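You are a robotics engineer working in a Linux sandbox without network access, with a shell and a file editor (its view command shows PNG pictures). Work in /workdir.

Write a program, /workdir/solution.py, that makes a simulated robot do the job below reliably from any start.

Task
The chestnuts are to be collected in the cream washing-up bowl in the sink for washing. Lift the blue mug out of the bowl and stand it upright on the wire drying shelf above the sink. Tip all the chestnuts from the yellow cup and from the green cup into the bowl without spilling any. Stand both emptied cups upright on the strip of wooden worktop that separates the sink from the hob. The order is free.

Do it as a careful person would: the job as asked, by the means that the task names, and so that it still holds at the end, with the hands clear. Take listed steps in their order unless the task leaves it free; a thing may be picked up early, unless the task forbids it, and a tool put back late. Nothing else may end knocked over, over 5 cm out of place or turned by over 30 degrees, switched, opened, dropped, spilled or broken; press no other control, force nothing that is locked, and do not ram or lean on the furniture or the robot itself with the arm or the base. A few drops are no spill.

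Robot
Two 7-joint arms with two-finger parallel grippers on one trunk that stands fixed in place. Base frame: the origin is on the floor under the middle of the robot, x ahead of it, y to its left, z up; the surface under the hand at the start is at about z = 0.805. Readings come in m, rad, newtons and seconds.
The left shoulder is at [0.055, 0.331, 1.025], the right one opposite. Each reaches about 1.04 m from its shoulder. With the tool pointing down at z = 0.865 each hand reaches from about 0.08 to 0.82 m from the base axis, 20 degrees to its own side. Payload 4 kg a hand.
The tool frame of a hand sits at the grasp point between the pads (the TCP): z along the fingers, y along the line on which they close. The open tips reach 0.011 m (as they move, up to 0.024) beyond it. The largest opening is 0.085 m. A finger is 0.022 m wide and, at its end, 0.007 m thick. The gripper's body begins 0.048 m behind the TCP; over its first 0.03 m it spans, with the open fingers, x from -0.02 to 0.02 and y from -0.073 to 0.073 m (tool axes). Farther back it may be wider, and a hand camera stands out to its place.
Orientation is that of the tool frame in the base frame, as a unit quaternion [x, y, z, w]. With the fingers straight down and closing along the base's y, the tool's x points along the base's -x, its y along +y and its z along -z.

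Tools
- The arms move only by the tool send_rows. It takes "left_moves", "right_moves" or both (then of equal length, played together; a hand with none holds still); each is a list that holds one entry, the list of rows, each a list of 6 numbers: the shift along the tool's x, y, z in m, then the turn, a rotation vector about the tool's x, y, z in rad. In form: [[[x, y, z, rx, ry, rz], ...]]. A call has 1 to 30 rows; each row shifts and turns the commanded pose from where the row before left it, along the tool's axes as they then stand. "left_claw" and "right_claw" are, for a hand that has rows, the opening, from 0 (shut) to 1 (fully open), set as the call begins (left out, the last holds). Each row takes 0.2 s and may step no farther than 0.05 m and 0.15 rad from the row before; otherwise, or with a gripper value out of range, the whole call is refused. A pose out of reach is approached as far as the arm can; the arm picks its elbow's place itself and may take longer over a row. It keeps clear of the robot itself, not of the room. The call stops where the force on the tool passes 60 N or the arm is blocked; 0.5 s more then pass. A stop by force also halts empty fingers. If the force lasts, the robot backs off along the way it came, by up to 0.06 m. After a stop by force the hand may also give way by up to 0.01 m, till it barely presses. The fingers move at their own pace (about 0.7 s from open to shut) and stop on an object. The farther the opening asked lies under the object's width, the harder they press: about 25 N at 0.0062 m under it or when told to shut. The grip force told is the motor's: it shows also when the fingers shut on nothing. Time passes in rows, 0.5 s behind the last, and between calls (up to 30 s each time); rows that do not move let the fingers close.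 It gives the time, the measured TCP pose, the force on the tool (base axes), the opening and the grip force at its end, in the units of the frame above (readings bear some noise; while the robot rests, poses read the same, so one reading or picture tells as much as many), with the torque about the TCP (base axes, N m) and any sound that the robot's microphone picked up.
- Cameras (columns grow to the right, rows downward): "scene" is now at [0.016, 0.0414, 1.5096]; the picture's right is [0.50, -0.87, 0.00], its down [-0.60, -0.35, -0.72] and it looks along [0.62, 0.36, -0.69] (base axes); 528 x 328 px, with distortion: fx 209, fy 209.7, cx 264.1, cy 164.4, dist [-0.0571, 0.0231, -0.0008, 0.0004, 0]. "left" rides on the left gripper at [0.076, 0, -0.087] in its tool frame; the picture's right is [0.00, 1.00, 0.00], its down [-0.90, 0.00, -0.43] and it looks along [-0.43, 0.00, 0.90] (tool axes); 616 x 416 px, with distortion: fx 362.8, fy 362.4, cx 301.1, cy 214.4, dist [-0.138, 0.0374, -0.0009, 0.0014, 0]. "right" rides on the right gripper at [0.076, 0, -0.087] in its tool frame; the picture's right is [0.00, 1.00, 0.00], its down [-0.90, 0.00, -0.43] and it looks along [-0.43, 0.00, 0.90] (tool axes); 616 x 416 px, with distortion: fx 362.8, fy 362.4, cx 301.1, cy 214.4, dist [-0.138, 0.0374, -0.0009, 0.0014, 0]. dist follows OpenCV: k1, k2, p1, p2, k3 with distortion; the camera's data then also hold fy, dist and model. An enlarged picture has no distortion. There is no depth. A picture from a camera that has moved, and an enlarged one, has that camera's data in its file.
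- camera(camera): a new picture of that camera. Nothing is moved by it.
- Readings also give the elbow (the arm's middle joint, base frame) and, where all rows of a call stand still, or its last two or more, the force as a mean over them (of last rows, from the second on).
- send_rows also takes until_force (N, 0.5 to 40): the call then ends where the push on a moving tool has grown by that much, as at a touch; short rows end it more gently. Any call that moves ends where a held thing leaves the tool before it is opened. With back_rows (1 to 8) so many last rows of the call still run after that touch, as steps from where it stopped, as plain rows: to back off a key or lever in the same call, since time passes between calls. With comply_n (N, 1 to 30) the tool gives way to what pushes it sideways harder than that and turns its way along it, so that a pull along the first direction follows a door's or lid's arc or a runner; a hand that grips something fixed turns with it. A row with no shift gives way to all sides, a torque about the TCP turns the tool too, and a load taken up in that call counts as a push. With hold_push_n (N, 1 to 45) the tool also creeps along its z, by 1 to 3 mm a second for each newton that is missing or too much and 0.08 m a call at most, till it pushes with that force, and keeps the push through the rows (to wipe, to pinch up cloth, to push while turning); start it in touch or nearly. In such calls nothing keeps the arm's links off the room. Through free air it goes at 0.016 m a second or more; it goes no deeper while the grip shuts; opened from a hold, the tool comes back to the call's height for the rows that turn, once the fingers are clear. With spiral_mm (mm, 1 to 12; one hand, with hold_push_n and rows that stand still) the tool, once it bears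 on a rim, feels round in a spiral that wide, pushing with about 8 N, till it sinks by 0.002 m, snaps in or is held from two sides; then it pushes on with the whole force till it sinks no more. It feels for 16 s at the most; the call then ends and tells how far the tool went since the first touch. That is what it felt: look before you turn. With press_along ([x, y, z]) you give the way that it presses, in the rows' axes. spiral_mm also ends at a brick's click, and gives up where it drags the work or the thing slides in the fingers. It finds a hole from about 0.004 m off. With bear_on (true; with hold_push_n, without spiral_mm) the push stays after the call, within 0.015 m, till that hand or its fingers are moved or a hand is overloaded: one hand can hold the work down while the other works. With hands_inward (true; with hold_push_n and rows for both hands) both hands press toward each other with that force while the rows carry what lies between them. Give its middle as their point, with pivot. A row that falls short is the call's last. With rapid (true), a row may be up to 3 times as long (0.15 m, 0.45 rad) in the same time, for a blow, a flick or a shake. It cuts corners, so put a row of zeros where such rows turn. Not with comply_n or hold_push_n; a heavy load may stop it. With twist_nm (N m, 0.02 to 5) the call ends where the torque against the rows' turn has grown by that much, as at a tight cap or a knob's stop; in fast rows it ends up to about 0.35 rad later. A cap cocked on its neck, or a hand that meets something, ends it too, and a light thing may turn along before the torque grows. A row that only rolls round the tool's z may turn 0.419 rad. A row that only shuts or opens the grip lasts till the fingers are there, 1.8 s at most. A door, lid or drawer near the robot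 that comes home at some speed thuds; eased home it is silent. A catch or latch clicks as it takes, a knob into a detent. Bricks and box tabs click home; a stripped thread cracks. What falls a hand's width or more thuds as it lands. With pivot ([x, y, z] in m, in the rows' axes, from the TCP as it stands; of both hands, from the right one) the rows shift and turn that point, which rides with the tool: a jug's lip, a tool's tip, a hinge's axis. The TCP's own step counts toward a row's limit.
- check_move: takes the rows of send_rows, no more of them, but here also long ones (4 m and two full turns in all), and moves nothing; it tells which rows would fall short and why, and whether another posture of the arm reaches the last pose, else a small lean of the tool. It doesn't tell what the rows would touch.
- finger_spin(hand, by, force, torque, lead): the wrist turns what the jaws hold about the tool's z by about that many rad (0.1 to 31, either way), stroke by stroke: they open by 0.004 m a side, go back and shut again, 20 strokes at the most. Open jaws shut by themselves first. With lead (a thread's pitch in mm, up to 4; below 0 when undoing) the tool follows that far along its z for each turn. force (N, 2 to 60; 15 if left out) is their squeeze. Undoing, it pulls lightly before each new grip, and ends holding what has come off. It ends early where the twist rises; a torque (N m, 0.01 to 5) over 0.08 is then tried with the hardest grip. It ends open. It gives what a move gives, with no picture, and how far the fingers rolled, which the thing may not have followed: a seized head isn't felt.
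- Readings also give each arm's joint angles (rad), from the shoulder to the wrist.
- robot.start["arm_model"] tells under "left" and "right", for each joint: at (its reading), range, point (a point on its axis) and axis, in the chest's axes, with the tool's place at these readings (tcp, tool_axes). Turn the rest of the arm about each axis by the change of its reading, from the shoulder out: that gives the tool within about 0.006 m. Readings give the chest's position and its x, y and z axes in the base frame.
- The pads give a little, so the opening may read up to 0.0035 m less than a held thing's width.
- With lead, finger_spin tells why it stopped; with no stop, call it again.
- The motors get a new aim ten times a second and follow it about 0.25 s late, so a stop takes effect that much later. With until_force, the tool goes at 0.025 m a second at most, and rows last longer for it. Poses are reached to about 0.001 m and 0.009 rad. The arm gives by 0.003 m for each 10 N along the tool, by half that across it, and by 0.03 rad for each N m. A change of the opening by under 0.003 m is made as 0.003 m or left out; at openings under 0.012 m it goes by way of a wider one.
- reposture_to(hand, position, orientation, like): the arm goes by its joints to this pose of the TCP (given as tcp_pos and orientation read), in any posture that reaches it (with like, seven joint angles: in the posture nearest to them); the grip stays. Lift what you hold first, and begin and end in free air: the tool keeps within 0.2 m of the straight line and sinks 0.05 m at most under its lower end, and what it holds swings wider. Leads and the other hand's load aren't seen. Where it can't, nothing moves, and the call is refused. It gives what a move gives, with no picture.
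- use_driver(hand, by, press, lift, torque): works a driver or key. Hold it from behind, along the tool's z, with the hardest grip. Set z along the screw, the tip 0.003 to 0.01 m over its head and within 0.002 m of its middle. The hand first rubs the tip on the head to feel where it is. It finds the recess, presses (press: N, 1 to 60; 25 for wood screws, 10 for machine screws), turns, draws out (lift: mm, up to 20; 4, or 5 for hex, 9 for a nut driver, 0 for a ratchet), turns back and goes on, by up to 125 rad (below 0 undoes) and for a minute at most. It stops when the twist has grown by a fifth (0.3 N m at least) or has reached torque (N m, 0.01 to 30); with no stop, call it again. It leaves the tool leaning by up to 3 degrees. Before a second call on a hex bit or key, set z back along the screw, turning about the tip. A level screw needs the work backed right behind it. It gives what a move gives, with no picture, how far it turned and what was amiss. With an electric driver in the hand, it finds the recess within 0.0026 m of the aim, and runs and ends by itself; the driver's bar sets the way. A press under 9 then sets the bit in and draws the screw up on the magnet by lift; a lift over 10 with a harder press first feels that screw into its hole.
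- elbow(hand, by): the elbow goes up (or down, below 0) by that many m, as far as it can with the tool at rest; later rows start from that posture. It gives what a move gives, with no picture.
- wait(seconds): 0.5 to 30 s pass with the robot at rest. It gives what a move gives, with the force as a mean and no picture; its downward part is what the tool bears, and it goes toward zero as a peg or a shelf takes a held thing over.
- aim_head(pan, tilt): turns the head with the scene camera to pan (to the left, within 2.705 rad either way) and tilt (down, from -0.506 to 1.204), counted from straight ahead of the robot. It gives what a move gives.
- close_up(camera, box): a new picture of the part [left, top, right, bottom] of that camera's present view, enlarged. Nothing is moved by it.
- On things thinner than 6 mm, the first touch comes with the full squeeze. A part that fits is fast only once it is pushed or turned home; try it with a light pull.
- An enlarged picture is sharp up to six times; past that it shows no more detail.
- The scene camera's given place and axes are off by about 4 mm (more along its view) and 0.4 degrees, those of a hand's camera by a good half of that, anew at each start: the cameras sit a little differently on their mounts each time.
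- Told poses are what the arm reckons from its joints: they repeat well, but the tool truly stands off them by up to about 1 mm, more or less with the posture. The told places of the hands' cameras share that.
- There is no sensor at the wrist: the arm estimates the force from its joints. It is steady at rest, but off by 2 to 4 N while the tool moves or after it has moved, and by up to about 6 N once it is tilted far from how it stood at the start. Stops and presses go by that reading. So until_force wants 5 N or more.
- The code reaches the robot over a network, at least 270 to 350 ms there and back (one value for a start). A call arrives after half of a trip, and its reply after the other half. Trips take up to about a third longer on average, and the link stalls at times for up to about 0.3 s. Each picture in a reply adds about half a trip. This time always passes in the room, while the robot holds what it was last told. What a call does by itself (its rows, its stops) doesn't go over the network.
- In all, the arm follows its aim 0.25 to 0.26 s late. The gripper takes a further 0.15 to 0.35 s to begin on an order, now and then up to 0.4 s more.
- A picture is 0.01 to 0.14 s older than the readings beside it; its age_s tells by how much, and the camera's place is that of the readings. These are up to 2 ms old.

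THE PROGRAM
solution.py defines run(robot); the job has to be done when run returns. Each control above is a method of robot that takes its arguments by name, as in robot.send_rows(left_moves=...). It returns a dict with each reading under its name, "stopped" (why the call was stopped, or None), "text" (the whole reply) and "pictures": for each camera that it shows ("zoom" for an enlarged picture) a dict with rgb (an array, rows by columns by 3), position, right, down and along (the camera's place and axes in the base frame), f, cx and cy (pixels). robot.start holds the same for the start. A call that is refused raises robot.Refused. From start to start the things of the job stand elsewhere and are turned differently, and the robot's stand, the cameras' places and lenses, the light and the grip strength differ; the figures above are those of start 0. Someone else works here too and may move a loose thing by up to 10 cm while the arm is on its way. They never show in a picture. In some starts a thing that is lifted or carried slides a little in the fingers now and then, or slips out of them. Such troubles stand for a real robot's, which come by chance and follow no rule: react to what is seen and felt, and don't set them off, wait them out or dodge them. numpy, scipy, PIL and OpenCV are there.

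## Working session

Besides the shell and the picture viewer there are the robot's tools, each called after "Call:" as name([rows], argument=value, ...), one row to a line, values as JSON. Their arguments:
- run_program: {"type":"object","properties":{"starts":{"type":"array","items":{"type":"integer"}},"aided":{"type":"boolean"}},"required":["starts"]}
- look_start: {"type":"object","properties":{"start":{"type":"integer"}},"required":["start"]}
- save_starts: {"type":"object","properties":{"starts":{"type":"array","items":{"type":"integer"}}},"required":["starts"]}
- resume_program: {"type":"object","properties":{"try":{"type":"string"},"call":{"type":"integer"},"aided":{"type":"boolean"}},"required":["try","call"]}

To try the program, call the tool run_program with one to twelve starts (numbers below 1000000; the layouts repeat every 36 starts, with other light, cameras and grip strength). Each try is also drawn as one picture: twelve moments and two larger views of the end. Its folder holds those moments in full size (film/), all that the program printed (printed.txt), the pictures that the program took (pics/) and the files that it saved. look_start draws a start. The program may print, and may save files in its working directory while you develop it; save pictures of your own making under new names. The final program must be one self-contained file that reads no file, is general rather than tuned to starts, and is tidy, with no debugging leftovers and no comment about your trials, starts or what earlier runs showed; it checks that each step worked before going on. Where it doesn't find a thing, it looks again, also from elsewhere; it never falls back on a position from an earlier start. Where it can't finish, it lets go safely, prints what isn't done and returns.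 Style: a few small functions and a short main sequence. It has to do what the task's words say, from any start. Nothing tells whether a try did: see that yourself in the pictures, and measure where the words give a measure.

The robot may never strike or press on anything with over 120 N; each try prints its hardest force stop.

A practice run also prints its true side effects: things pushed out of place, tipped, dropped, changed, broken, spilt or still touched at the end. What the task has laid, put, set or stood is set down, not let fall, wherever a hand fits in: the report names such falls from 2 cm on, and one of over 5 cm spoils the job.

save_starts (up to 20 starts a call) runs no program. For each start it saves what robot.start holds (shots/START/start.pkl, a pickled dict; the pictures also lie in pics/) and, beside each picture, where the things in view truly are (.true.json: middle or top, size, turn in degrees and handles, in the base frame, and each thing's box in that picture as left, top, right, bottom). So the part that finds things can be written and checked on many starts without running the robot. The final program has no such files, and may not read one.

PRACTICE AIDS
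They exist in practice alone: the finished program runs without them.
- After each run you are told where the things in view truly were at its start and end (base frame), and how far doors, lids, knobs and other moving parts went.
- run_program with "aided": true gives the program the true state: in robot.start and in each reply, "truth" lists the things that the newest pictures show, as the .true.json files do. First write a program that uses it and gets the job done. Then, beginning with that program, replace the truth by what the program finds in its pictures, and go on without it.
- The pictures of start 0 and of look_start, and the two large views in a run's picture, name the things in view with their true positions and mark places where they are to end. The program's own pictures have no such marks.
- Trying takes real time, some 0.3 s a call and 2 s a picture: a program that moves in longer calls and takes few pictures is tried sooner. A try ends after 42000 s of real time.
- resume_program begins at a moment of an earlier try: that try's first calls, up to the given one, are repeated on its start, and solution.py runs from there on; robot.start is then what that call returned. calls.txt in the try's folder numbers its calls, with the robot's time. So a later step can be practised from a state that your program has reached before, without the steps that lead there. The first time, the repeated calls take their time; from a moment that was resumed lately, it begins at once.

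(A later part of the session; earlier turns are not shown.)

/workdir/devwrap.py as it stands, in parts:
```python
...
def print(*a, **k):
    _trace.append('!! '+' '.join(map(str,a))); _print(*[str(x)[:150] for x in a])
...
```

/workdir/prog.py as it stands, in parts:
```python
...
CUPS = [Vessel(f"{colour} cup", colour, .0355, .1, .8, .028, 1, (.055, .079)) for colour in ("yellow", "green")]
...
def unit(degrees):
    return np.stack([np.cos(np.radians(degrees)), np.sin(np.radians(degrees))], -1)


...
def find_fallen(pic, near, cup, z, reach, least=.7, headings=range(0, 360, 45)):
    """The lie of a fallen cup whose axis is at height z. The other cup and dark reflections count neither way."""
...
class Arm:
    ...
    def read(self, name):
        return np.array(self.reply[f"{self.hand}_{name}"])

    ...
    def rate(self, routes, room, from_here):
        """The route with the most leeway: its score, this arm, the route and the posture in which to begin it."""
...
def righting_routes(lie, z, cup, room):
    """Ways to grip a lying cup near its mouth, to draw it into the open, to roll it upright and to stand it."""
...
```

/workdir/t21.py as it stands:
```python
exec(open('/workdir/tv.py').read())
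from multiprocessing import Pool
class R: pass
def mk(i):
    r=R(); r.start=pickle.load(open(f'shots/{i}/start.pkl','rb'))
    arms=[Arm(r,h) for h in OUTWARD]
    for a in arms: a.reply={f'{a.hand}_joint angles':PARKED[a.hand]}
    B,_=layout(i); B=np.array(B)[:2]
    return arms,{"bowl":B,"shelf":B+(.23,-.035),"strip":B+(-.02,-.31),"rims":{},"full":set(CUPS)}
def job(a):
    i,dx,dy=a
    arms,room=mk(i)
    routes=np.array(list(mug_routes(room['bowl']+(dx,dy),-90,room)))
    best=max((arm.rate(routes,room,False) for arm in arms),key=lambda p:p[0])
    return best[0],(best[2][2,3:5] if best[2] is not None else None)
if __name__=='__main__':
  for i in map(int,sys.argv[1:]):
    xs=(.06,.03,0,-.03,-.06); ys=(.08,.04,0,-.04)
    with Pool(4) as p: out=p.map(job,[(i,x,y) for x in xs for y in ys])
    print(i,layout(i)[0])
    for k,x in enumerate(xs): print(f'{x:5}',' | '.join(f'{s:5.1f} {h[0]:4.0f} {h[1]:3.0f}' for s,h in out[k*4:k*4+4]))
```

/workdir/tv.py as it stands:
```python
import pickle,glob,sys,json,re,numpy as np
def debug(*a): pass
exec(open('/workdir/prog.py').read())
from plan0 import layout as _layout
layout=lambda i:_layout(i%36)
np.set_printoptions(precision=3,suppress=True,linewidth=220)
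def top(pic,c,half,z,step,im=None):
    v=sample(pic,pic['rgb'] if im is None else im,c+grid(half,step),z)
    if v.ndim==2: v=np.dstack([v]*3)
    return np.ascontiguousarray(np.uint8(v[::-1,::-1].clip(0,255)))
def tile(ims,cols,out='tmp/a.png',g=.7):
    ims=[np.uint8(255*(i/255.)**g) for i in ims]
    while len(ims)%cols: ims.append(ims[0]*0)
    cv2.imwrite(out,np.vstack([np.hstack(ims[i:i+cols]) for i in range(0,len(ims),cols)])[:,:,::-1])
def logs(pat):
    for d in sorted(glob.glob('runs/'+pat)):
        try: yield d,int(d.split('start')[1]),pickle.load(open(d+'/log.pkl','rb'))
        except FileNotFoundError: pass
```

Call:
run_program(starts=[200003,201012,202021,203030,204039,205048,206057,207066,208075,209084,210093,211102])

```text
start 200003: the program ran to its end; ended at 303 s after 136 calls; force stops 0; side effects: none; picture: runs/044_start200003/film.png
truly, at the start (base frame, m): enamel mug middle [0.67, 0.175, 0.879], turned -90.0 degrees; drying shelf top [0.9, 0.155, 1.038], turned -90.0 degrees; plastic cup middle [0.584, -0.07, 0.85], turned 160.0 degrees; washing up bowl middle [0.67, 0.19, 0.903], turned -90.0 degrees; worktop next to the sink top [0.65, -0.12, 0.8], turned -90.0 degrees; plastic cup middle [0.826, -0.105, 0.85], turned 142.0 degrees; dish cloth middle [0.523, 0.176, 0.931], its own corners [[0.518, 0.274, 0.883], [0.515, 0.085, 0.874], [0.532, 0.079, 0.909], [0.527, 0.265, 0.9]], 15% lying open
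truly, at the end (base frame, m): enamel mug middle [0.884, 0.211, 1.078], turned -44.0 degrees; drying shelf top [0.9, 0.155, 1.038], turned -90.0 degrees; plastic cup middle [0.617, -0.119, 0.85], turned 147.0 degrees; washing up bowl middle [0.67, 0.19, 0.903], turned -90.0 degrees; plastic cup middle [0.797, -0.122, 0.85], turned 137.0 degrees
truly, parts that move: brass tap spout turns from -15 (shut) to 45 (open) degrees: 3 at the start, 3 to 3 on the way, 3 at the end; brass tap hot handle turns from 0 (shut) to 120 (open) degrees: 0 at the start, 0 to 0 on the way, 0 at the end; brass tap cold handle turns from 0 (shut) to 120 (open) degrees: 0 at the start, 0 to 0 on the way, 0 at the end; sink rail drying shelf turns from 0 (shut) to 88 (open) degrees: -0 at the start, -0 to -0 on the way, -0 at the end; sink rail drying rack slides from -30 (shut) to 0 (open) mm: 0 at the start, 0 to 0 on the way, -0 at the end; sink rail grater hook slides from -10 (shut) to 10 (open) mm: 0 at the start, 0 to 0 on the way, 0 at the end; sink rail caddy slides from -90 (shut) to 40 (open) mm: -0 at the start, -0 to -0 on the way, -0 at the end; pan rail first hook slides from -40 (shut) to 40 (open) mm: 0 at the start, 0 to 0 on the way, 0 at the end

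start 201012: the program ran to its end; ended at 289 s after 135 calls; force stops 0; side effects: none; picture: runs/044_start201012/film.png
truly, at the start (base frame, m): enamel mug middle [0.57, 0.375, 0.879], turned -90.0 degrees; drying shelf top [0.8, 0.355, 1.038], turned -90.0 degrees; plastic cup middle [0.513, 0.114, 0.85], turned 157.0 degrees; washing up bowl middle [0.57, 0.39, 0.903], turned -90.0 degrees; worktop next to the sink top [0.55, 0.08, 0.8], turned -90.0 degrees; plastic cup middle [0.693, 0.112, 0.85], turned -40.0 degrees; dish cloth middle [0.422, 0.376, 0.931], its own corners [[0.418, 0.475, 0.883], [0.415, 0.285, 0.874], [0.432, 0.279, 0.909], [0.427, 0.465, 0.9]], 15% lying open
truly, at the end (base frame, m): enamel mug middle [0.786, 0.356, 1.078], turned -7.0 degrees; plastic cup middle [0.421, 0.089, 0.85], turned 172.0 degrees; washing up bowl middle [0.57, 0.39, 0.903], turned -90.0 degrees; worktop next to the sink top [0.55, 0.08, 0.8], turned -90.0 degrees; plastic cup middle [0.603, 0.089, 0.85], turned -40.0 degrees; lid middle [0.478, -0.899, 1.024], turned -105.0 degrees; whisk middle [0.634, -0.73, 0.937], turned -90.0 degrees
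truly, parts that move: brass tap spout turns from -15 (shut) to 45 (open) degrees: 3 at the start, 3 to 3 on the way, 3 at the end; brass tap hot handle turns from 0 (shut) to 120 (open) degrees: 0 at the start, 0 to 0 on the way, 0 at the end; sink rail drying shelf turns from 0 (shut) to 88 (open) degrees: -0 at the start, -0 to -0 on the way, -0 at the end; sink rail drying rack slides from -30 (shut) to 0 (open) mm: 0 at the start, 0 to 0 on the way, -0 at the end; sink rail grater hook slides from -10 (shut) to 10 (open) mm: 0 at the start, 0 to 0 on the way, 0 at the end; sink rail caddy slides from -90 (shut) to 40 (open) mm: -0 at the start, -0 to -0 on the way, -0 at the end; pan rail first hook slides from -40 (shut) to 40 (open) mm: 0 at the start, 0 to 0 on the way, 0 at the end; pan rail second hook slides from -40 (shut) to 40 (open) mm: -0 at the start, -0 to -0 on the way, -0 at the end

start 202021: the program ran to its end; ended at 303 s after 135 calls; force stops 0; side effects: none; picture: runs/044_start202021/film.png
truly, at the start (base frame, m): enamel mug middle [0.57, 0.175, 0.879], turned -90.0 degrees; plastic cup middle [0.437, -0.153, 0.85], turned -111.0 degrees; washing up bowl middle [0.57, 0.19, 0.903], turned -90.0 degrees; worktop next to the sink top [0.55, -0.12, 0.8], turned -90.0 degrees; plastic cup middle [0.573, -0.099, 0.85], turned -90.0 degrees; dish cloth middle [0.423, 0.176, 0.931], its own corners [[0.418, 0.274, 0.883], [0.415, 0.085, 0.874], [0.432, 0.079, 0.909], [0.427, 0.265, 0.9]], 15% lying open
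truly, at the end (base frame, m): enamel mug middle [0.783, 0.208, 1.078], turned -37.0 degrees; drying shelf top [0.8, 0.155, 1.038], turned -90.0 degrees; plastic cup middle [0.416, -0.114, 0.85], turned -113.0 degrees; washing up bowl middle [0.57, 0.19, 0.903], turned -90.0 degrees; worktop next to the sink top [0.55, -0.12, 0.8], turned -90.0 degrees; plastic cup middle [0.597, -0.116, 0.85], turned -105.0 degrees
truly, parts that move: brass tap spout turns from -15 (shut) to 45 (open) degrees: 3 at the start, 3 to 3 on the way, 3 at the end; brass tap cold handle turns from 0 (shut) to 120 (open) degrees: 0 at the start, 0 to 0 on the way, 0 at the end; brass tap hot handle turns from 0 (shut) to 120 (open) degrees: 0 at the start, 0 to 0 on the way, 0 at the end; sink rail drying shelf turns from 0 (shut) to 88 (open) degrees: -0 at the start, -0 to -0 on the way, -0 at the end; sink rail drying rack slides from -30 (shut) to 0 (open) mm: 0 at the start, 0 to 0 on the way, -0 at the end; sink rail grater hook slides from -10 (shut) to 10 (open) mm: 0 at the start, 0 to 0 on the way, 0 at the end; sink rail caddy slides from -90 (shut) to 40 (open) mm: -0 at the start, -0 to -0 on the way, -0 at the end; pan rail first hook slides from -40 (shut) to 40 (open) mm: 0 at the start, 0 to 0 on the way, 0 at the end

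start 203030: the program ran to its end; ended at 329 s after 147 calls; force stops 0; side effects: none; picture: runs/044_start203030/film.png
truly, at the start (base frame, m): enamel mug middle [0.67, 0.125, 0.879], turned -90.0 degrees; drying shelf top [0.9, 0.105, 1.038], turned -90.0 degrees; plastic cup middle [0.468, -0.226, 0.85], turned -6.0 degrees; washing up bowl middle [0.67, 0.14, 0.903], turned -90.0 degrees; worktop next to the sink top [0.65, -0.17, 0.8], turned -90.0 degrees; plastic cup middle [0.846, -0.212, 0.85], turned 94.0 degrees; dish cloth middle [0.523, 0.126, 0.931], its own corners [[0.518, 0.224, 0.883], [0.515, 0.035, 0.874], [0.532, 0.029, 0.909], [0.527, 0.215, 0.9]], 15% lying open
truly, at the end (base frame, m): enamel mug middle [0.882, 0.158, 1.078], turned -35.0 degrees; drying shelf top [0.9, 0.105, 1.038], turned -90.0 degrees; plastic cup middle [0.522, -0.175, 0.85], turned -6.0 degrees; washing up bowl middle [0.67, 0.14, 0.903], turned -90.0 degrees; worktop next to the sink top [0.65, -0.17, 0.8], turned -90.0 degrees; plastic cup middle [0.732, -0.174, 0.85], turned 109.0 degrees
truly, parts that move: brass tap spout turns from -15 (shut) to 45 (open) degrees: 3 at the start, 3 to 3 on the way, 3 at the end; brass tap hot handle turns from 0 (shut) to 120 (open) degrees: 0 at the start, 0 to 0 on the way, 0 at the end; brass tap cold handle turns from 0 (shut) to 120 (open) degrees: 0 at the start, 0 to 0 on the way, 0 at the end; kettle lid turns from 0 (shut) to 82 (open) degrees: -0 at the start, -0 to -0 on the way, -0 at the end; sink rail drying shelf turns from 0 (shut) to 88 (open) degrees: -0 at the start, -0 to -0 on the way, -0 at the end; sink rail drying rack slides from -30 (shut) to 0 (open) mm: 0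 at the start, 0 to 0 on the way, -0 at the end; sink rail grater hook slides from -10 (shut) to 10 (open) mm: 0 at the start, 0 to 0 on the way, 0 at the end; sink rail caddy slides from -90 (shut) to 40 (open) mm: -0 at the start, -0 to -0 on the way, -0 at the end

start 204039: the program ran to its end; ended at 1141 s after 574 calls; force stops 0; side effects: plastic beaker tipped; picture: runs/044_start204039/film.png
truly, at the start (base frame, m): enamel mug middle [0.62, 0.425, 0.879], turned -90.0 degrees; drying shelf top [0.85, 0.405, 1.038], turned -90.0 degrees; plastic cup middle [0.461, 0.174, 0.85], turned 35.0 degrees; washing up bowl middle [0.62, 0.44, 0.903], turned -90.0 degrees; worktop next to the sink top [0.6, 0.13, 0.8], turned -90.0 degrees; plastic cup middle [0.753, 0.088, 0.85], turned -7.0 degrees; dish cloth middle [0.472, 0.426, 0.931], its own corners [[0.468, 0.525, 0.883], [0.465, 0.335, 0.874], [0.482, 0.329, 0.909], [0.477, 0.515, 0.9]], 15% lying open
truly, at the end (base frame, m): enamel mug middle [0.849, 0.343, 1.078], turned -12.0 degrees; drying shelf top [0.85, 0.405, 1.038], turned -90.0 degrees; plastic cup middle [0.471, 0.131, 0.85], turned 52.0 degrees; washing up bowl middle [0.62, 0.44, 0.903], turned -90.0 degrees; worktop next to the sink top [0.6, 0.13, 0.8], turned -90.0 degrees; plastic cup middle [0.862, 0.081, 0.833], turned 131.0 degrees; lid middle [0.528, -0.849, 1.024], turned -105.0 degrees; nook window middle [0.25, -0.925, 1.559], turned to 0.0 degrees (shut 0.0, open 70.0)
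truly, parts that move: brass tap spout turns from -15 (shut) to 45 (open) degrees: 3 at the start, 3 to 3 on the way, 3 at the end; sink rail drying shelf turns from 0 (shut) to 88 (open) degrees: -0 at the start, -0 to -0 on the way, -0 at the end; sink rail drying rack slides from -30 (shut) to 0 (open) mm: 0 at the start, 0 to 0 on the way, -0 at the end; sink rail grater hook slides from -10 (shut) to 10 (open) mm: 0 at the start, 0 to 0 on the way, 0 at the end; pan rail first hook slides from -40 (shut) to 40 (open) mm: 0 at the start, 0 to 0 on the way, 0 at the end; sink rail caddy slides from -90 (shut) to 40 (open) mm: -0 at the start, -0 to -0 on the way, -0 at the end; pan rail second hook slides from -40 (shut) to 40 (open) mm: -0 at the start, -0 to -0 on the way, -0 at the end; nook window turns from 0 (shut) to 70 (open) degrees: 0 at the start, 0 to 0 on the way, 0 at the end
green cup: stopped in row 9 (left hand): the held thing left the tool; the commanded pose is now the measured one
green cup: there is no clear way
green cup: there is no clear way
green cup: there is no clear way
green cup: there is no clear way
green cup: there is no clear way
green cup: there is no clear way
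green cup: there is no clear way
green cup: there is no clear way
Not done: green cup

start 205048: the program ran to its end; ended at 297 s after 135 calls; force stops 0; side effects: none; picture: runs/044_start205048/film.png
truly, at the start (base frame, m): enamel mug middle [0.62, 0.075, 0.879], turned -90.0 degrees; drying shelf top [0.85, 0.055, 1.038], turned -90.0 degrees; plastic cup middle [0.42, -0.233, 0.85], turned -168.0 degrees; washing up bowl middle [0.62, 0.09, 0.903], turned -90.0 degrees; worktop next to the sink top [0.6, -0.22, 0.8], turned -90.0 degrees; plastic cup middle [0.63, -0.269, 0.85], turned -157.0 degrees; dish cloth middle [0.472, 0.076, 0.931], its own corners [[0.468, 0.175, 0.883], [0.465, -0.015, 0.874], [0.482, -0.021, 0.909], [0.477, 0.165, 0.9]], 15% lying open
truly, at the end (base frame, m): enamel mug middle [0.83, 0.109, 1.078], turned -54.0 degrees; drying shelf top [0.85, 0.055, 1.038], turned -90.0 degrees; plastic cup middle [0.468, -0.229, 0.85], turned -169.0 degrees; washing up bowl middle [0.62, 0.09, 0.903], turned -90.0 degrees; worktop next to the sink top [0.6, -0.22, 0.8], turned -90.0 degrees; plastic cup middle [0.676, -0.23, 0.85], turned -155.0 degrees
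truly, parts that move: brass tap spout turns from -15 (shut) to 45 (open) degrees: 3 at the start, 3 to 3 on the way, 3 at the end; brass tap hot handle turns from 0 (shut) to 120 (open) degrees: 0 at the start, 0 to 0 on the way, 0 at the end; brass tap cold handle turns from 0 (shut) to 120 (open) degrees: 0 at the start, 0 to 0 on the way, 0 at the end; kettle lid turns from 0 (shut) to 82 (open) degrees: -0 at the start, -0 to -0 on the way, -0 at the end; sink rail drying shelf turns from 0 (shut) to 88 (open) degrees: -0 at the start, -0 to -0 on the way, -0 at the end; sink rail drying rack slides from -30 (shut) to 0 (open) mm: 0 at the start, 0 to 0 on the way, -0 at the end; sink rail grater hook slides from -10 (shut) to 10 (open) mm: 0 at the start, 0 to 0 on the way, 0 at the end; sink rail caddy slides from -90 (shut) to 40 (open) mm: -0 at the start, -0 to -0 on the way, -0 at the end

start 206057: the program ran to its end; ended at 299 s after 135 calls; force stops 0; side effects: none; picture: runs/044_start206057/film.png
truly, at the start (base frame, m): enamel mug middle [0.62, 0.075, 0.879], turned -90.0 degrees; plastic cup middle [0.542, -0.257, 0.85], turned -81.0 degrees; washing up bowl middle [0.62, 0.09, 0.903], turned -90.0 degrees; worktop next to the sink top [0.6, -0.22, 0.8], turned -90.0 degrees; plastic cup middle [0.738, -0.266, 0.85], turned 59.0 degrees; dish cloth middle [0.473, 0.076, 0.931], its own corners [[0.468, 0.174, 0.883], [0.465, -0.015, 0.874], [0.482, -0.021, 0.909], [0.477, 0.165, 0.9]], 15% lying open
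truly, at the end (base frame, m): enamel mug middle [0.829, 0.108, 1.078], turned -55.0 degrees; drying shelf top [0.85, 0.055, 1.038], turned -90.0 degrees; plastic cup middle [0.467, -0.22, 0.85], turned -88.0 degrees; washing up bowl middle [0.62, 0.09, 0.903], turned -90.0 degrees; worktop next to the sink top [0.6, -0.22, 0.8], turned -90.0 degrees; plastic cup middle [0.678, -0.224, 0.85], turned 78.0 degrees
truly, parts that move: brass tap spout turns from -15 (shut) to 45 (open) degrees: 3 at the start, 3 to 3 on the way, 3 at the end; brass tap hot handle turns from 0 (shut) to 120 (open) degrees: 0 at the start, 0 to 0 on the way, 0 at the end; brass tap cold handle turns from 0 (shut) to 120 (open) degrees: 0 at the start, 0 to 0 on the way, 0 at the end; kettle lid turns from 0 (shut) to 82 (open) degrees: -0 at the start, -0 to -0 on the way, -0 at the end; sink rail drying shelf turns from 0 (shut) to 88 (open) degrees: -0 at the start, -0 to -0 on the way, -0 at the end; sink rail drying rack slides from -30 (shut) to 0 (open) mm: 0 at the start, 0 to 0 on the way, -0 at the end; sink rail grater hook slides from -10 (shut) to 10 (open) mm: 0 at the start, 0 to 0 on the way, 0 at the end; sink rail caddy slides from -90 (shut) to 40 (open) mm: -0 at the start, -0 to -0 on the way, -0 at the end

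start 207066: the program ran to its end; ended at 440 s after 197 calls; force stops 0; side effects: none; picture: runs/044_start207066/film.png
truly, at the start (base frame, m): enamel mug middle [0.52, 0.325, 0.879], turned -90.0 degrees; plastic cup middle [0.425, 0.065, 0.85], turned -121.0 degrees; washing up bowl middle [0.52, 0.34, 0.903], turned -90.0 degrees; worktop next to the sink top [0.5, 0.03, 0.8], turned -90.0 degrees; plastic cup middle [0.577, -0.017, 0.85], turned 157.0 degrees; dish cloth middle [0.373, 0.326, 0.931], its own corners [[0.368, 0.424, 0.883], [0.365, 0.235, 0.874], [0.382, 0.229, 0.909], [0.377, 0.415, 0.9]], 15% lying open
truly, at the end (base frame, m): enamel mug middle [0.739, 0.37, 1.078], turned -3.0 degrees; drying shelf top [0.75, 0.305, 1.038], turned -90.0 degrees; plastic cup middle [0.364, 0.054, 0.85], turned 159.0 degrees; washing up bowl middle [0.52, 0.34, 0.903], turned -90.0 degrees; worktop next to the sink top [0.5, 0.03, 0.8], turned -90.0 degrees; plastic cup middle [0.554, 0.041, 0.85], turned 167.0 degrees; brass tap cold handle middle [0.448, 0.924, 0.997], turned to 0.0 degrees (shut 0.0, open 120.0); pan rail fourth hook middle [0.857, -0.685, 1.29], slid to -0.0 (shut -0.04, open 0.04); pan rail third hook middle [0.858, -0.471, 1.287], slid to 0.0 (shut -0.04, open 0.04); whisk middle [0.584, -0.78, 0.937], turned -90.0 degrees
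truly, parts that move: brass tap spout turns from -15 (shut) to 45 (open) degrees: 3 at the start, 3 to 3 on the way, 3 at the end; brass tap hot handle turns from 0 (shut) to 120 (open) degrees: 0 at the start, 0 to 0 on the way, 0 at the end; brass tap cold handle turns from 0 (shut) to 120 (open) degrees: 0 at the start, 0 to 0 on the way, 0 at the end; pan rail third hook slides from -40 (shut) to 40 (open) mm: 0 at the start, 0 to 0 on the way, 0 at the end; sink rail drying shelf turns from 0 (shut) to 88 (open) degrees: -0 at the start, -0 to -0 on the way, -0 at the end; sink rail drying rack slides from -30 (shut) to 0 (open) mm: 0 at the start, 0 to 0 on the way, -0 at the end; sink rail grater hook slides from -10 (shut) to 10 (open) mm: 0 at the start, 0 to 0 on the way, 0 at the end; pan rail first hook slides from -40 (shut) to 40 (open) mm: 0 at the start, 0 to 0 on the way, 0 at the end
yellow cup: stopped in row 6 (right hand): the held thing left the tool; the commanded pose is now the measured one

start 208075: the program ran to its end; ended at 302 s after 135 calls; force stops 0; side effects: none; picture: runs/044_start208075/film.png
truly, at the start (base frame, m): enamel mug middle [0.47, 0.175, 0.879], turned -90.0 degrees; drying shelf top [0.7, 0.155, 1.038], turned -90.0 degrees; plastic cup middle [0.306, -0.093, 0.85], turned 68.0 degrees; washing up bowl middle [0.47, 0.19, 0.903], turned -90.0 degrees; worktop next to the sink top [0.45, -0.12, 0.8], turned -90.0 degrees; plastic cup middle [0.485, -0.159, 0.85], turned -110.0 degrees; dish cloth middle [0.323, 0.176, 0.931], its own corners [[0.318, 0.274, 0.883], [0.315, 0.085, 0.874], [0.332, 0.079, 0.909], [0.327, 0.265, 0.9]], 15% lying open; sink rail drying shelf middle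 [0.685, 0.155, 1.036], turned to -0.0 degrees (shut 0.0, open 88.0)
truly, at the end (base frame, m): enamel mug middle [0.682, 0.202, 1.078], turned -41.0 degrees; drying shelf top [0.7, 0.155, 1.038], turned -90.0 degrees; plastic cup middle [0.32, -0.118, 0.85], turned 68.0 degrees; washing up bowl middle [0.47, 0.19, 0.903], turned -90.0 degrees; worktop next to the sink top [0.45, -0.12, 0.8], turned -90.0 degrees; plastic cup middle [0.506, -0.128, 0.85], turned -115.0 degrees; pan rail third hook middle [0.808, -0.621, 1.287], slid to 0.0 (shut -0.04, open 0.04); pan rail second hook middle [0.808, -0.424, 1.284], slid to -0.0 (shut -0.04, open 0.04)
truly, parts that move: sink rail drying shelf turns from 0 (shut) to 88 (open) degrees: -0 at the start, -0 to -0 on the way, -0 at the end; brass tap spout turns from -15 (shut) to 45 (open) degrees: 3 at the start, 3 to 3 on the way, 3 at the end; brass tap hot handle turns from 0 (shut) to 120 (open) degrees: 0 at the start, 0 to 0 on the way, 0 at the end; brass tap cold handle turns from 0 (shut) to 120 (open) degrees: 0 at the start, 0 to 0 on the way, 0 at the end; pan rail third hook slides from -40 (shut) to 40 (open) mm: 0 at the start, 0 to 0 on the way, 0 at the end; pan rail second hook slides from -40 (shut) to 40 (open) mm: -0 at the start, -0 to -0 on the way, -0 at the end; sink rail drying rack slides from -30 (shut) to 0 (open) mm: 0 at the start, 0 to 0 on the way, -0 at the end; sink rail caddy slides from -90 (shut) to 40 (open) mm: -0 at the start, -0 to -0 on the way, -0 at the end

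start 209084: the program ran to its end; ended at 298 s after 135 calls; force stops 0; side effects: none; picture: runs/044_start209084/film.png
truly, at the start (base frame, m): enamel mug middle [0.57, 0.175, 0.879], turned -90.0 degrees; drying shelf top [0.8, 0.155, 1.038], turned -90.0 degrees; plastic cup middle [0.433, -0.148, 0.85], turned -142.0 degrees; washing up bowl middle [0.57, 0.19, 0.903], turned -90.0 degrees; worktop next to the sink top [0.55, -0.12, 0.8], turned -90.0 degrees; plastic cup middle [0.544, -0.07, 0.85], turned 108.0 degrees; dish cloth middle [0.423, 0.176, 0.931], its own corners [[0.418, 0.274, 0.883], [0.415, 0.085, 0.874], [0.432, 0.079, 0.909], [0.427, 0.265, 0.9]], 15% lying open
truly, at the end (base frame, m): enamel mug middle [0.787, 0.207, 1.078], turned -42.0 degrees; drying shelf top [0.8, 0.155, 1.038], turned -90.0 degrees; plastic cup middle [0.693, -0.128, 0.85], turned -179.0 degrees; washing up bowl middle [0.57, 0.19, 0.903], turned -90.0 degrees; worktop next to the sink top [0.55, -0.12, 0.8], turned -90.0 degrees; plastic cup middle [0.419, -0.128, 0.85], turned 127.0 degrees
truly, parts that move: brass tap spout turns from -15 (shut) to 45 (open) degrees: 3 at the start, 3 to 3 on the way, 3 at the end; brass tap hot handle turns from 0 (shut) to 120 (open) degrees: 0 at the start, 0 to 0 on the way, 0 at the end; brass tap cold handle turns from 0 (shut) to 120 (open) degrees: 0 at the start, 0 to 0 on the way, 0 at the end; sink rail drying shelf turns from 0 (shut) to 88 (open) degrees: -0 at the start, -0 to -0 on the way, -0 at the end; sink rail drying rack slides from -30 (shut) to 0 (open) mm: 0 at the start, 0 to 0 on the way, -0 at the end; sink rail caddy slides from -90 (shut) to 40 (open) mm: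 -0 at the start, -0 to -0 on the way, -0 at the end; sink rail grater hook slides from -10 (shut) to 10 (open) mm: 0 at the start, 0 to 0 on the way, 0 at the end; pan rail first hook slides from -40 (shut) to 40 (open) mm: 0 at the start, 0 to 0 on the way, 0 at the end

start 210093: the program ran to its end; ended at 293 s after 135 calls; force stops 0; side effects: none; picture: runs/044_start210093/film.png
truly, at the start (base frame, m): enamel mug middle [0.57, 0.375, 0.879], turned -90.0 degrees; drying shelf top [0.8, 0.355, 1.038], turned -90.0 degrees; plastic cup middle [0.419, 0.122, 0.85], turned 173.0 degrees; washing up bowl middle [0.57, 0.39, 0.903], turned -90.0 degrees; worktop next to the sink top [0.55, 0.08, 0.8], turned -90.0 degrees; plastic cup middle [0.731, 0.054, 0.85], turned 91.0 degrees; dish cloth middle [0.422, 0.376, 0.931], its own corners [[0.418, 0.475, 0.883], [0.415, 0.285, 0.874], [0.432, 0.279, 0.909], [0.427, 0.465, 0.9]], 15% lying open
truly, at the end (base frame, m): enamel mug middle [0.792, 0.368, 1.078], turned 13.0 degrees; plastic cup middle [0.423, 0.08, 0.85], turned -177.0 degrees; washing up bowl middle [0.57, 0.39, 0.903], turned -90.0 degrees; worktop next to the sink top [0.55, 0.08, 0.8], turned -90.0 degrees; plastic cup middle [0.602, 0.08, 0.85], turned 96.0 degrees; lid middle [0.478, -0.899, 1.024], turned -105.0 degrees; whisk middle [0.634, -0.73, 0.937], turned -90.0 degrees
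truly, parts that move: brass tap spout turns from -15 (shut) to 45 (open) degrees: 3 at the start, 3 to 3 on the way, 3 at the end; brass tap hot handle turns from 0 (shut) to 120 (open) degrees: 0 at the start, 0 to 0 on the way, 0 at the end; sink rail drying shelf turns from 0 (shut) to 88 (open) degrees: -0 at the start, -0 to -0 on the way, -0 at the end; sink rail drying rack slides from -30 (shut) to 0 (open) mm: 0 at the start, 0 to 0 on the way, -0 at the end; sink rail grater hook slides from -10 (shut) to 10 (open) mm: 0 at the start, 0 to 0 on the way, 0 at the end; sink rail caddy slides from -90 (shut) to 40 (open) mm: -0 at the start, -0 to -0 on the way, -0 at the end; pan rail first hook slides from -40 (shut) to 40 (open) mm: 0 at the start, 0 to 0 on the way, 0 at the end

start 211102: the program ran to its end; ended at 297 s after 135 calls; force stops 0; side effects: none; picture: runs/044_start211102/film.png
truly, at the start (base frame, m): enamel mug middle [0.57, 0.175, 0.879], turned -90.0 degrees; plastic cup middle [0.489, -0.125, 0.85], turned 50.0 degrees; washing up bowl middle [0.57, 0.19, 0.903], turned -90.0 degrees; worktop next to the sink top [0.55, -0.12, 0.8], turned -90.0 degrees; plastic cup middle [0.739, -0.167, 0.85], turned 129.0 degrees; dish cloth middle [0.423, 0.176, 0.931], its own corners [[0.418, 0.274, 0.883], [0.415, 0.085, 0.874], [0.432, 0.079, 0.909], [0.427, 0.265, 0.9]], 15% lying open
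truly, at the end (base frame, m): enamel mug middle [0.787, 0.214, 1.078], turned -30.0 degrees; drying shelf top [0.8, 0.155, 1.038], turned -90.0 degrees; plastic cup middle [0.424, -0.125, 0.85], turned 50.0 degrees; washing up bowl middle [0.57, 0.19, 0.903], turned -90.0 degrees; worktop next to the sink top [0.55, -0.12, 0.8], turned -90.0 degrees; plastic cup middle [0.605, -0.126, 0.85], turned 157.0 degrees
truly, parts that move: brass tap spout turns from -15 (shut) to 45 (open) degrees: 3 at the start, 3 to 3 on the way, 3 at the end; brass tap hot handle turns from 0 (shut) to 120 (open) degrees: 0 at the start, 0 to 0 on the way, 0 at the end; brass tap cold handle turns from 0 (shut) to 120 (open) degrees: 0 at the start, 0 to 0 on the way, 0 at the end; sink rail drying shelf turns from 0 (shut) to 88 (open) degrees: -0 at the start, -0 to -0 on the way, -0 at the end; sink rail drying rack slides from -30 (shut) to 0 (open) mm: 0 at the start, 0 to 0 on the way, -0 at the end; sink rail grater hook slides from -10 (shut) to 10 (open) mm: 0 at the start, 0 to 0 on the way, 0 at the end; sink rail caddy slides from -90 (shut) to 40 (open) mm: -0 at the start, -0 to -0 on the way, -0 at the end; pan rail first hook slides from -40 (shut) to 40 (open) mm: 0 at the start, 0 to 0 on the way, 0 at the end
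```

View /workdir/runs/044_start204039/film.png

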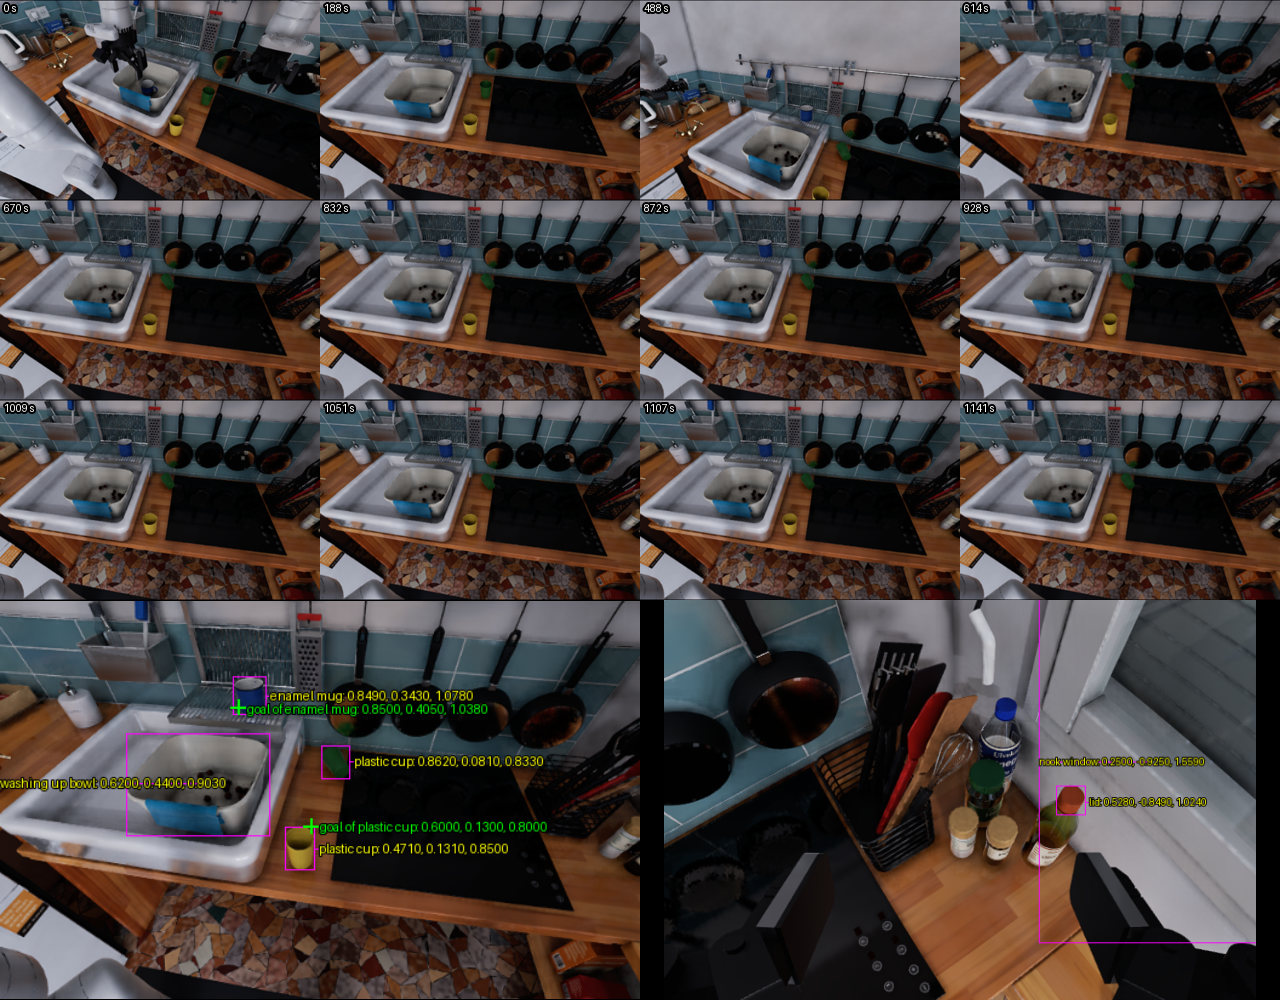

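View /workdir/runs/044_start207066/film.png

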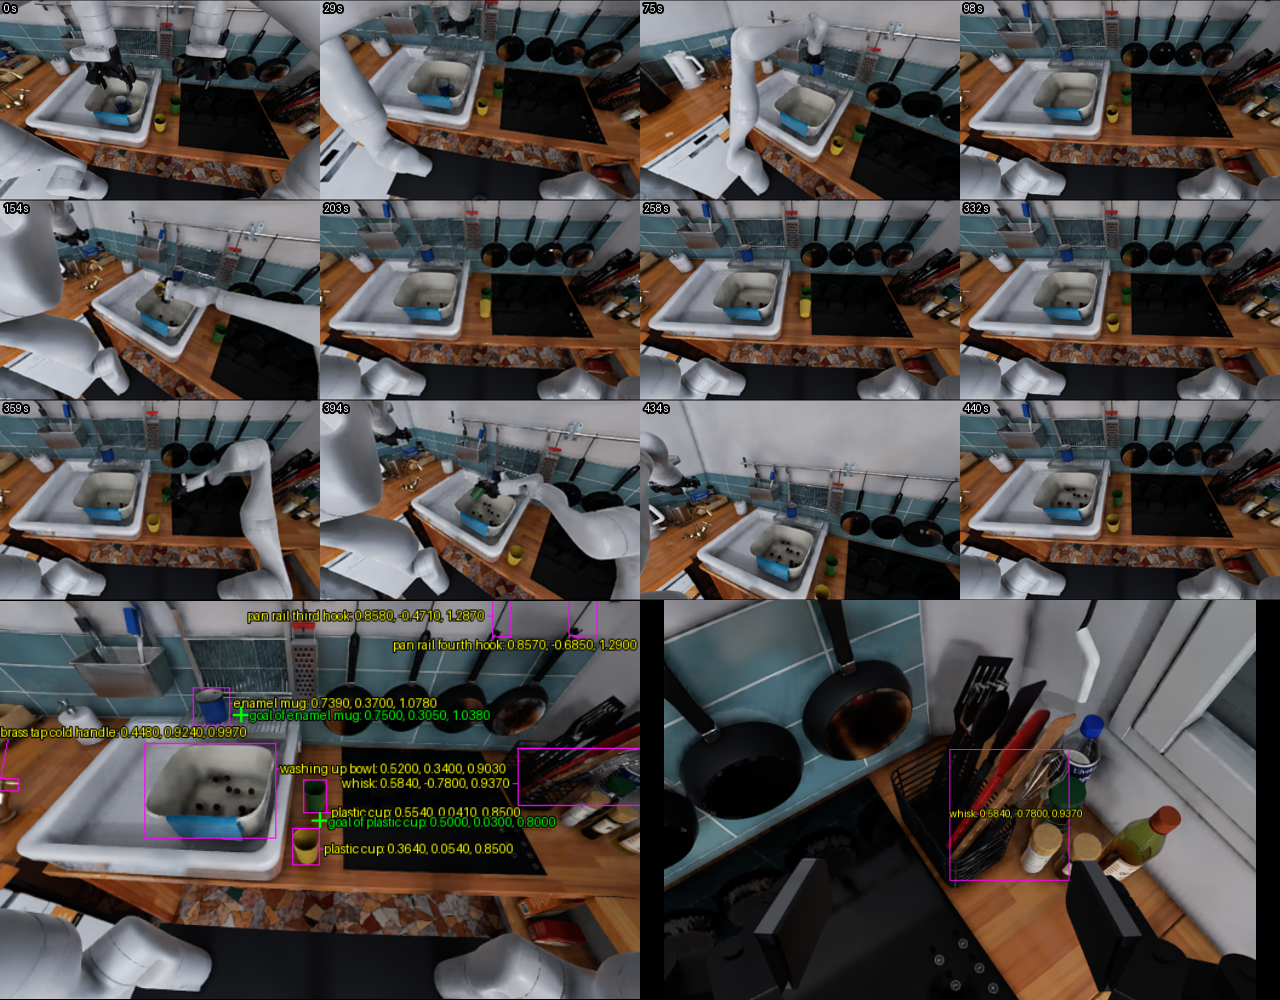

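```bash
cd /workdir && sed -n 108,165p runs/044_start204039/calls.txt | cut -c1-130; ls runs/044_start204039/pics | head -100 | tr '\n' ' '; cat fallen_main.py
```

```text
108 237.8 s send_rows
109 239.6 s wait
110 246.4 s send_rows
111 251.1 s send_rows
112 251.4 s camera
113 252.9 s aim_head
114 253.2 s camera
115 257.8 s send_rows
116 260.9 s send_rows
117 263.0 s send_rows
118 264.0 s send_rows
119 266.4 s send_rows
120 272.1 s reposture_to
121 273.7 s aim_head
122 274.1 s camera
123 274.6 s close_up
124 278.9 s reposture_to
125 280.0 s send_rows
126 280.3 s camera
127 285.2 s reposture_to
128 289.7 s reposture_to
129 290.8 s send_rows
130 291.1 s camera
131 295.4 s reposture_to
132 300.9 s reposture_to
133 301.9 s send_rows
134 302.2 s camera
135 306.7 s reposture_to
136 308.3 s aim_head
137 308.7 s camera
138 310.7 s aim_head
139 311.0 s camera
140 312.8 s aim_head
141 313.2 s camera
142 313.6 s close_up
143 315.3 s aim_head
144 315.6 s camera
145 316.1 s close_up
146 320.4 s reposture_to
147 321.4 s send_rows
148 321.7 s camera
149 326.6 s reposture_to
150 331.3 s reposture_to
151 332.3 s send_rows
152 332.7 s camera
153 336.6 s reposture_to
154 341.5 s reposture_to
155 342.6 s send_rows
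156 342.9 s camera
157 347.4 s reposture_to
158 349.0 s aim_head
159 349.4 s camera
160 351.0 s aim_head
161 351.4 s camera
162 351.9 s close_up
163 356.0 s reposture_to
164 357.0 s send_rows
165 357.4 s camera
000_left.json 000_left.png 000_right.json 000_right.png 000_scene.json 000_scene.png 006_scene.json 006_scene.png 008_scene.json 008_scene.png 009_zoom.json 009_zoom.png 011_scene.json 011_scene.png 015_left.json 015_left.png 019_scene.json 019_scene.png 023_left.json 023_left.png 028_left.json 028_left.png 030_left.json 030_left.png 033_left.json 033_left.png 050_scene.json 050_scene.png 051_zoom.json 051_zoom.png 053_scene.json 053_scene.png 055_scene.json 055_scene.png 056_zoom.json 056_zoom.png 058_scene.json 058_scene.png 059_zoom.json 059_zoom.png 063_right.json 063_right.png 065_right.json 065_right.png 068_right.json 068_right.png 074_scene.json 074_scene.png 077_scene.json 077_scene.png 085_right.json 085_right.png 087_scene.json 087_scene.png 100_scene.json 100_scene.png 101_zoom.json 101_zoom.png 103_scene.json 103_scene.png 105_scene.json 105_scene.png 106_zoom.json 106_zoom.png 108_scene.json 108_scene.png 109_zoom.json 109_zoom.png 113_left.json 113_left.png 115_left.json 115_left.png 117_left.json 117_left.png 123_scene.json 123_scene.png 126_scene.json 126_scene.png 133_left.json 133_left.png 136_scene.json 136_scene.png 145_scene.json 145_scene.png 146_zoom.json 146_zoom.png 149_left.json 149_left.png 154_left.json 154_left.png 158_left.json 158_left.png 162_scene.json 162_scene.png 164_scene.json 164_scene.png 166_scene.json 166_scene.png 167_zoom.json 167_zoom.png 
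def run(robot):
    robot.start['pictures'].update(robot.camera(camera='scene')['pictures'])
    arms = [Arm(robot, hand) for hand in OUTWARD]
    for arm in arms:
        arm.grip(1)
    room = survey(robot, arms)
    room["full"] = set()
    for vessel in CUPS:
        for _ in range(2):
            if stands(arms, room, vessel):
                break
            attempt(arms, room, vessel)
        print(vessel.name, done(arms, room, vessel))
```

```bash
cd /workdir && ls runs/044_start204039/pics | grep -E 'left|right' | grep png | tr '\n' ' '; sed -n 165,185p runs/044_start204039/calls.txt | cut -c1-100; cat > t22.py <<'EOF'
exec(open('/workdir/t21.py').read().split("def job")[0])
def load(p):
    j=json.load(open(p+'.json')); d={k:(np.array(v) if isinstance(v,list) else v) for k,v in j.items()}
    d['rgb']=cv2.imread(p+'.png')[:,:,::-1].copy(); return d
if __name__=='__main__':
    ims=[]
    for p in sorted(glob.glob('runs/044_start204039/pics/*_left.png'))[14:18]:
        pic=load(p[:-4]); lie=find_fallen(pic,np.array([.86,.08]),CUPS[1],.8325,.1); print(p,lie); ims.append(pic['rgb'])
    tile(ims,2)
EOF
python t22.py
```

```text
000_left.png 000_right.png 015_left.png 023_left.png 028_left.png 030_left.png 033_left.png 063_right.png 065_right.png 068_right.png 085_right.png 113_left.png 115_left.png 117_left.png 133_left.png 149_left.png 154_left.png 158_left.png 173_left.png 178_left.png 182_left.png 191_right.png 198_left.png 202_left.png 207_left.png 221_left.png 225_left.png 230_left.png 239_right.png 246_left.png 250_left.png 255_left.png 270_left.png 274_left.png 279_left.png 293_left.png 297_left.png 301_left.png 311_right.png 318_left.png 322_left.png 326_left.png 341_left.png 345_left.png 349_left.png 359_right.png 366_left.png 370_left.png 374_left.png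 388_left.png 392_left.png 396_left.png 405_right.png 412_left.png 416_left.png 420_left.png 435_left.png 439_left.png 443_left.png 457_left.png 461_left.png 465_left.png 474_right.png 481_left.png 485_left.png 489_left.png 503_left.png 507_left.png 511_left.png 520_right.png 527_left.png 531_left.png 535_left.png 549_left.png 553_left.png 557_left.png 566_right.png 573_left.png 577_left.png 581_left.png 596_left.png 600_left.png 604_left.png 165 357.4 s camera
166 361.2 s reposture_to
167 363.0 s aim_head
168 363.4 s camera
169 363.8 s close_up
170 368.1 s reposture_to
171 369.2 s send_rows
172 369.5 s camera
173 373.6 s reposture_to
174 378.1 s reposture_to
175 379.2 s send_rows
176 379.5 s camera
177 383.5 s reposture_to
178 388.9 s reposture_to
179 389.9 s send_rows
180 390.3 s camera
181 394.8 s reposture_to
182 396.4 s aim_head
183 396.7 s camera
184 398.8 s aim_head
185 399.1 s camera
runs/044_start204039/pics/178_left.png None
runs/044_start204039/pics/182_left.png [  0.886   0.093 210.092]
runs/044_start204039/pics/198_left.png None
runs/044_start204039/pics/202_left.png None
```

```bash
cd /workdir && cat > t23.py <<'EOF'
exec(open('/workdir/t22.py').read().split("if __name__")[0])
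pic=load('runs/044_start204039/pics/191_right'); print(find_fallen(pic,np.array([.86,.08]),CUPS[1],.8325,.1))
tile([pic['rgb'],load('runs/044_start204039/pics/182_left')['rgb']],2)
arms,room=mk(27); room['rims'][CUPS[0]]=np.array([.471,.131,.9])
lie=np.array([.886,.093,210.])
routes=np.array(list(righting_routes(lie,.8325,CUPS[1],room)))
for a in arms:
    s=a.rate(routes,room,False); print(a.hand,s[0],s[2])
EOF
python t23.py
```

```text
[  0.885   0.098 210.975]
left -inf None
right -inf None
```

View /workdir/tmp/a.png

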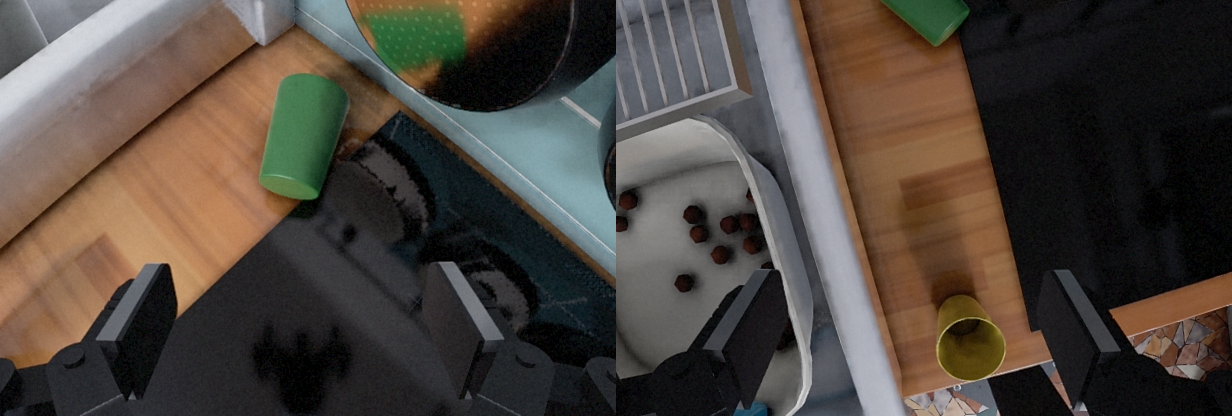

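```bash
cd /workdir && cat > t24.py <<'EOF'
exec(open('/workdir/t21.py').read().split("def job")[0])
def job(a):
    i,dx,dy,h=a
    arms,room=mk(i)
    lie=np.r_[room['strip']+(dx,dy)-.022*unit(h),h]
    routes=np.array(list(righting_routes(lie,.8325,CUPS[1],room)))
    best=max((arm.rate(routes,room,False) for arm in arms),key=lambda p:p[0])
    return best[0]
if __name__=='__main__':
  hs=range(0,360,45)
  for i in map(int,sys.argv[1:]):
    ps=[(-.1,0),(0,0),(.1,0),(.2,0),(.27,-.03),(-.1,-.06),(0,-.06),(0,-.15)]
    with Pool(2) as p: out=p.map(job,[(i,*q,h) for q in ps for h in hs])
    print(i,layout(i)[0],list(hs))
    for k,q in enumerate(ps): print(f'{str(q):14}',' '.join(f'{s:5.1f}' for s in out[k*8:k*8+8]),flush=True)
EOF
time OMP_NUM_THREADS=1 timeout 570 python t24.py 27 14 3; grep -l . runs/010_start82/* | head; tail -3 runs/010_start82/printed.txt | cut -c1-300
```

```text
27 [0.62 0.44] [0, 45, 90, 135, 180, 225, 270, 315]
(-0.1, 0)        0.2   0.9   0.9   0.8   0.2  -0.1  -1.1  -0.1
(0, 0)           0.2   0.9   0.9   0.2  -0.1  -0.4  -1.1  -0.1
(0.1, 0)         0.2   0.9   0.8  -0.1  -1.2  -1.5  -1.4  -0.2
(0.2, 0)         0.2   0.9  -0.5  -inf  -inf  -2.2  -1.6  -0.5
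(0.27, -0.03)    0.8  -0.1  -0.8  -inf  -inf  -1.8  -0.8  -0.2
(-0.1, -0.06)    0.9   0.9   1.0   0.9   0.2   0.7   0.4   0.9
(0, -0.06)       0.9   0.9   0.9   0.2   0.1   0.4   0.4   0.8
(0, -0.15)       0.9   0.9   0.9   0.6   0.1   0.1   0.8   0.9
14 [0.67 0.19] [0, 45, 90, 135, 180, 225, 270, 315]
(-0.1, 0)        0.2   0.9   1.0   0.9   0.2  -0.1  -1.1  -0.1
(0, 0)           0.2   0.9   0.9   0.2  -0.1  -0.1  -1.1  -0.1
(0.1, 0)         0.2   0.9   0.6  -0.1  -inf  -1.9  -1.4  -0.1
(0.2, 0)         0.2   0.9  -0.5  -inf  -inf  -inf  -1.7  -0.5
(0.27, -0.03)    0.8  -0.1  -inf  -inf  -inf  -inf  -inf  -0.6
(-0.1, -0.06)    1.0   0.9   1.0   0.9   0.3   0.1   0.4   0.9
(0, -0.06)       1.0   1.0   0.9   0.3   0.0   0.1   0.1   0.9
(0, -0.15)       0.9   1.0   0.9   0.3   0.1   0.2   0.9   1.0
3 [0.47 0.29] [0, 45, 90, 135, 180, 225, 270, 315]
(-0.1, 0)        0.2   0.4   0.9   1.0   0.2  -0.1  -1.1  -0.1
(0, 0)           0.2   0.7   1.0   1.0   0.2  -0.1  -1.1  -0.1
(0.1, 0)         0.2   0.9   1.0   0.8   0.1  -0.1  -1.1  -0.1
(0.2, 0)         0.2   0.9   0.2  -0.1  -1.7  -0.9  -1.6  -0.1
(0.27, -0.03)    0.9  -0.1  -0.7  -1.2  -2.7  -1.8  -0.8  -0.2
(-0.1, -0.06)    0.7   0.3   0.9   1.0   1.0   0.4   0.4   0.5
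(0, -0.06)       0.9   0.8   1.0   1.0   0.9   0.5   0.3   0.7
(0, -0.15)       0.9   0.9   1.0   1.0   0.9   0.7   0.8   0.7
runs/010_start82/calls.txt
runs/010_start82/film.png
runs/010_start82/log.pkl
runs/010_start82/printed.txt
runs/010_start82/solution.py
runs/010_start82/trace.txt
green cup: the green cup is not to be seen
green cup: the green cup is not to be seen
Not done: green cup
real	4m43.431s
user	8m11.044s
sys	0m16.563s
grep: runs/010_start82/film: Is a directory
grep: runs/010_start82/pics: Is a directory
```

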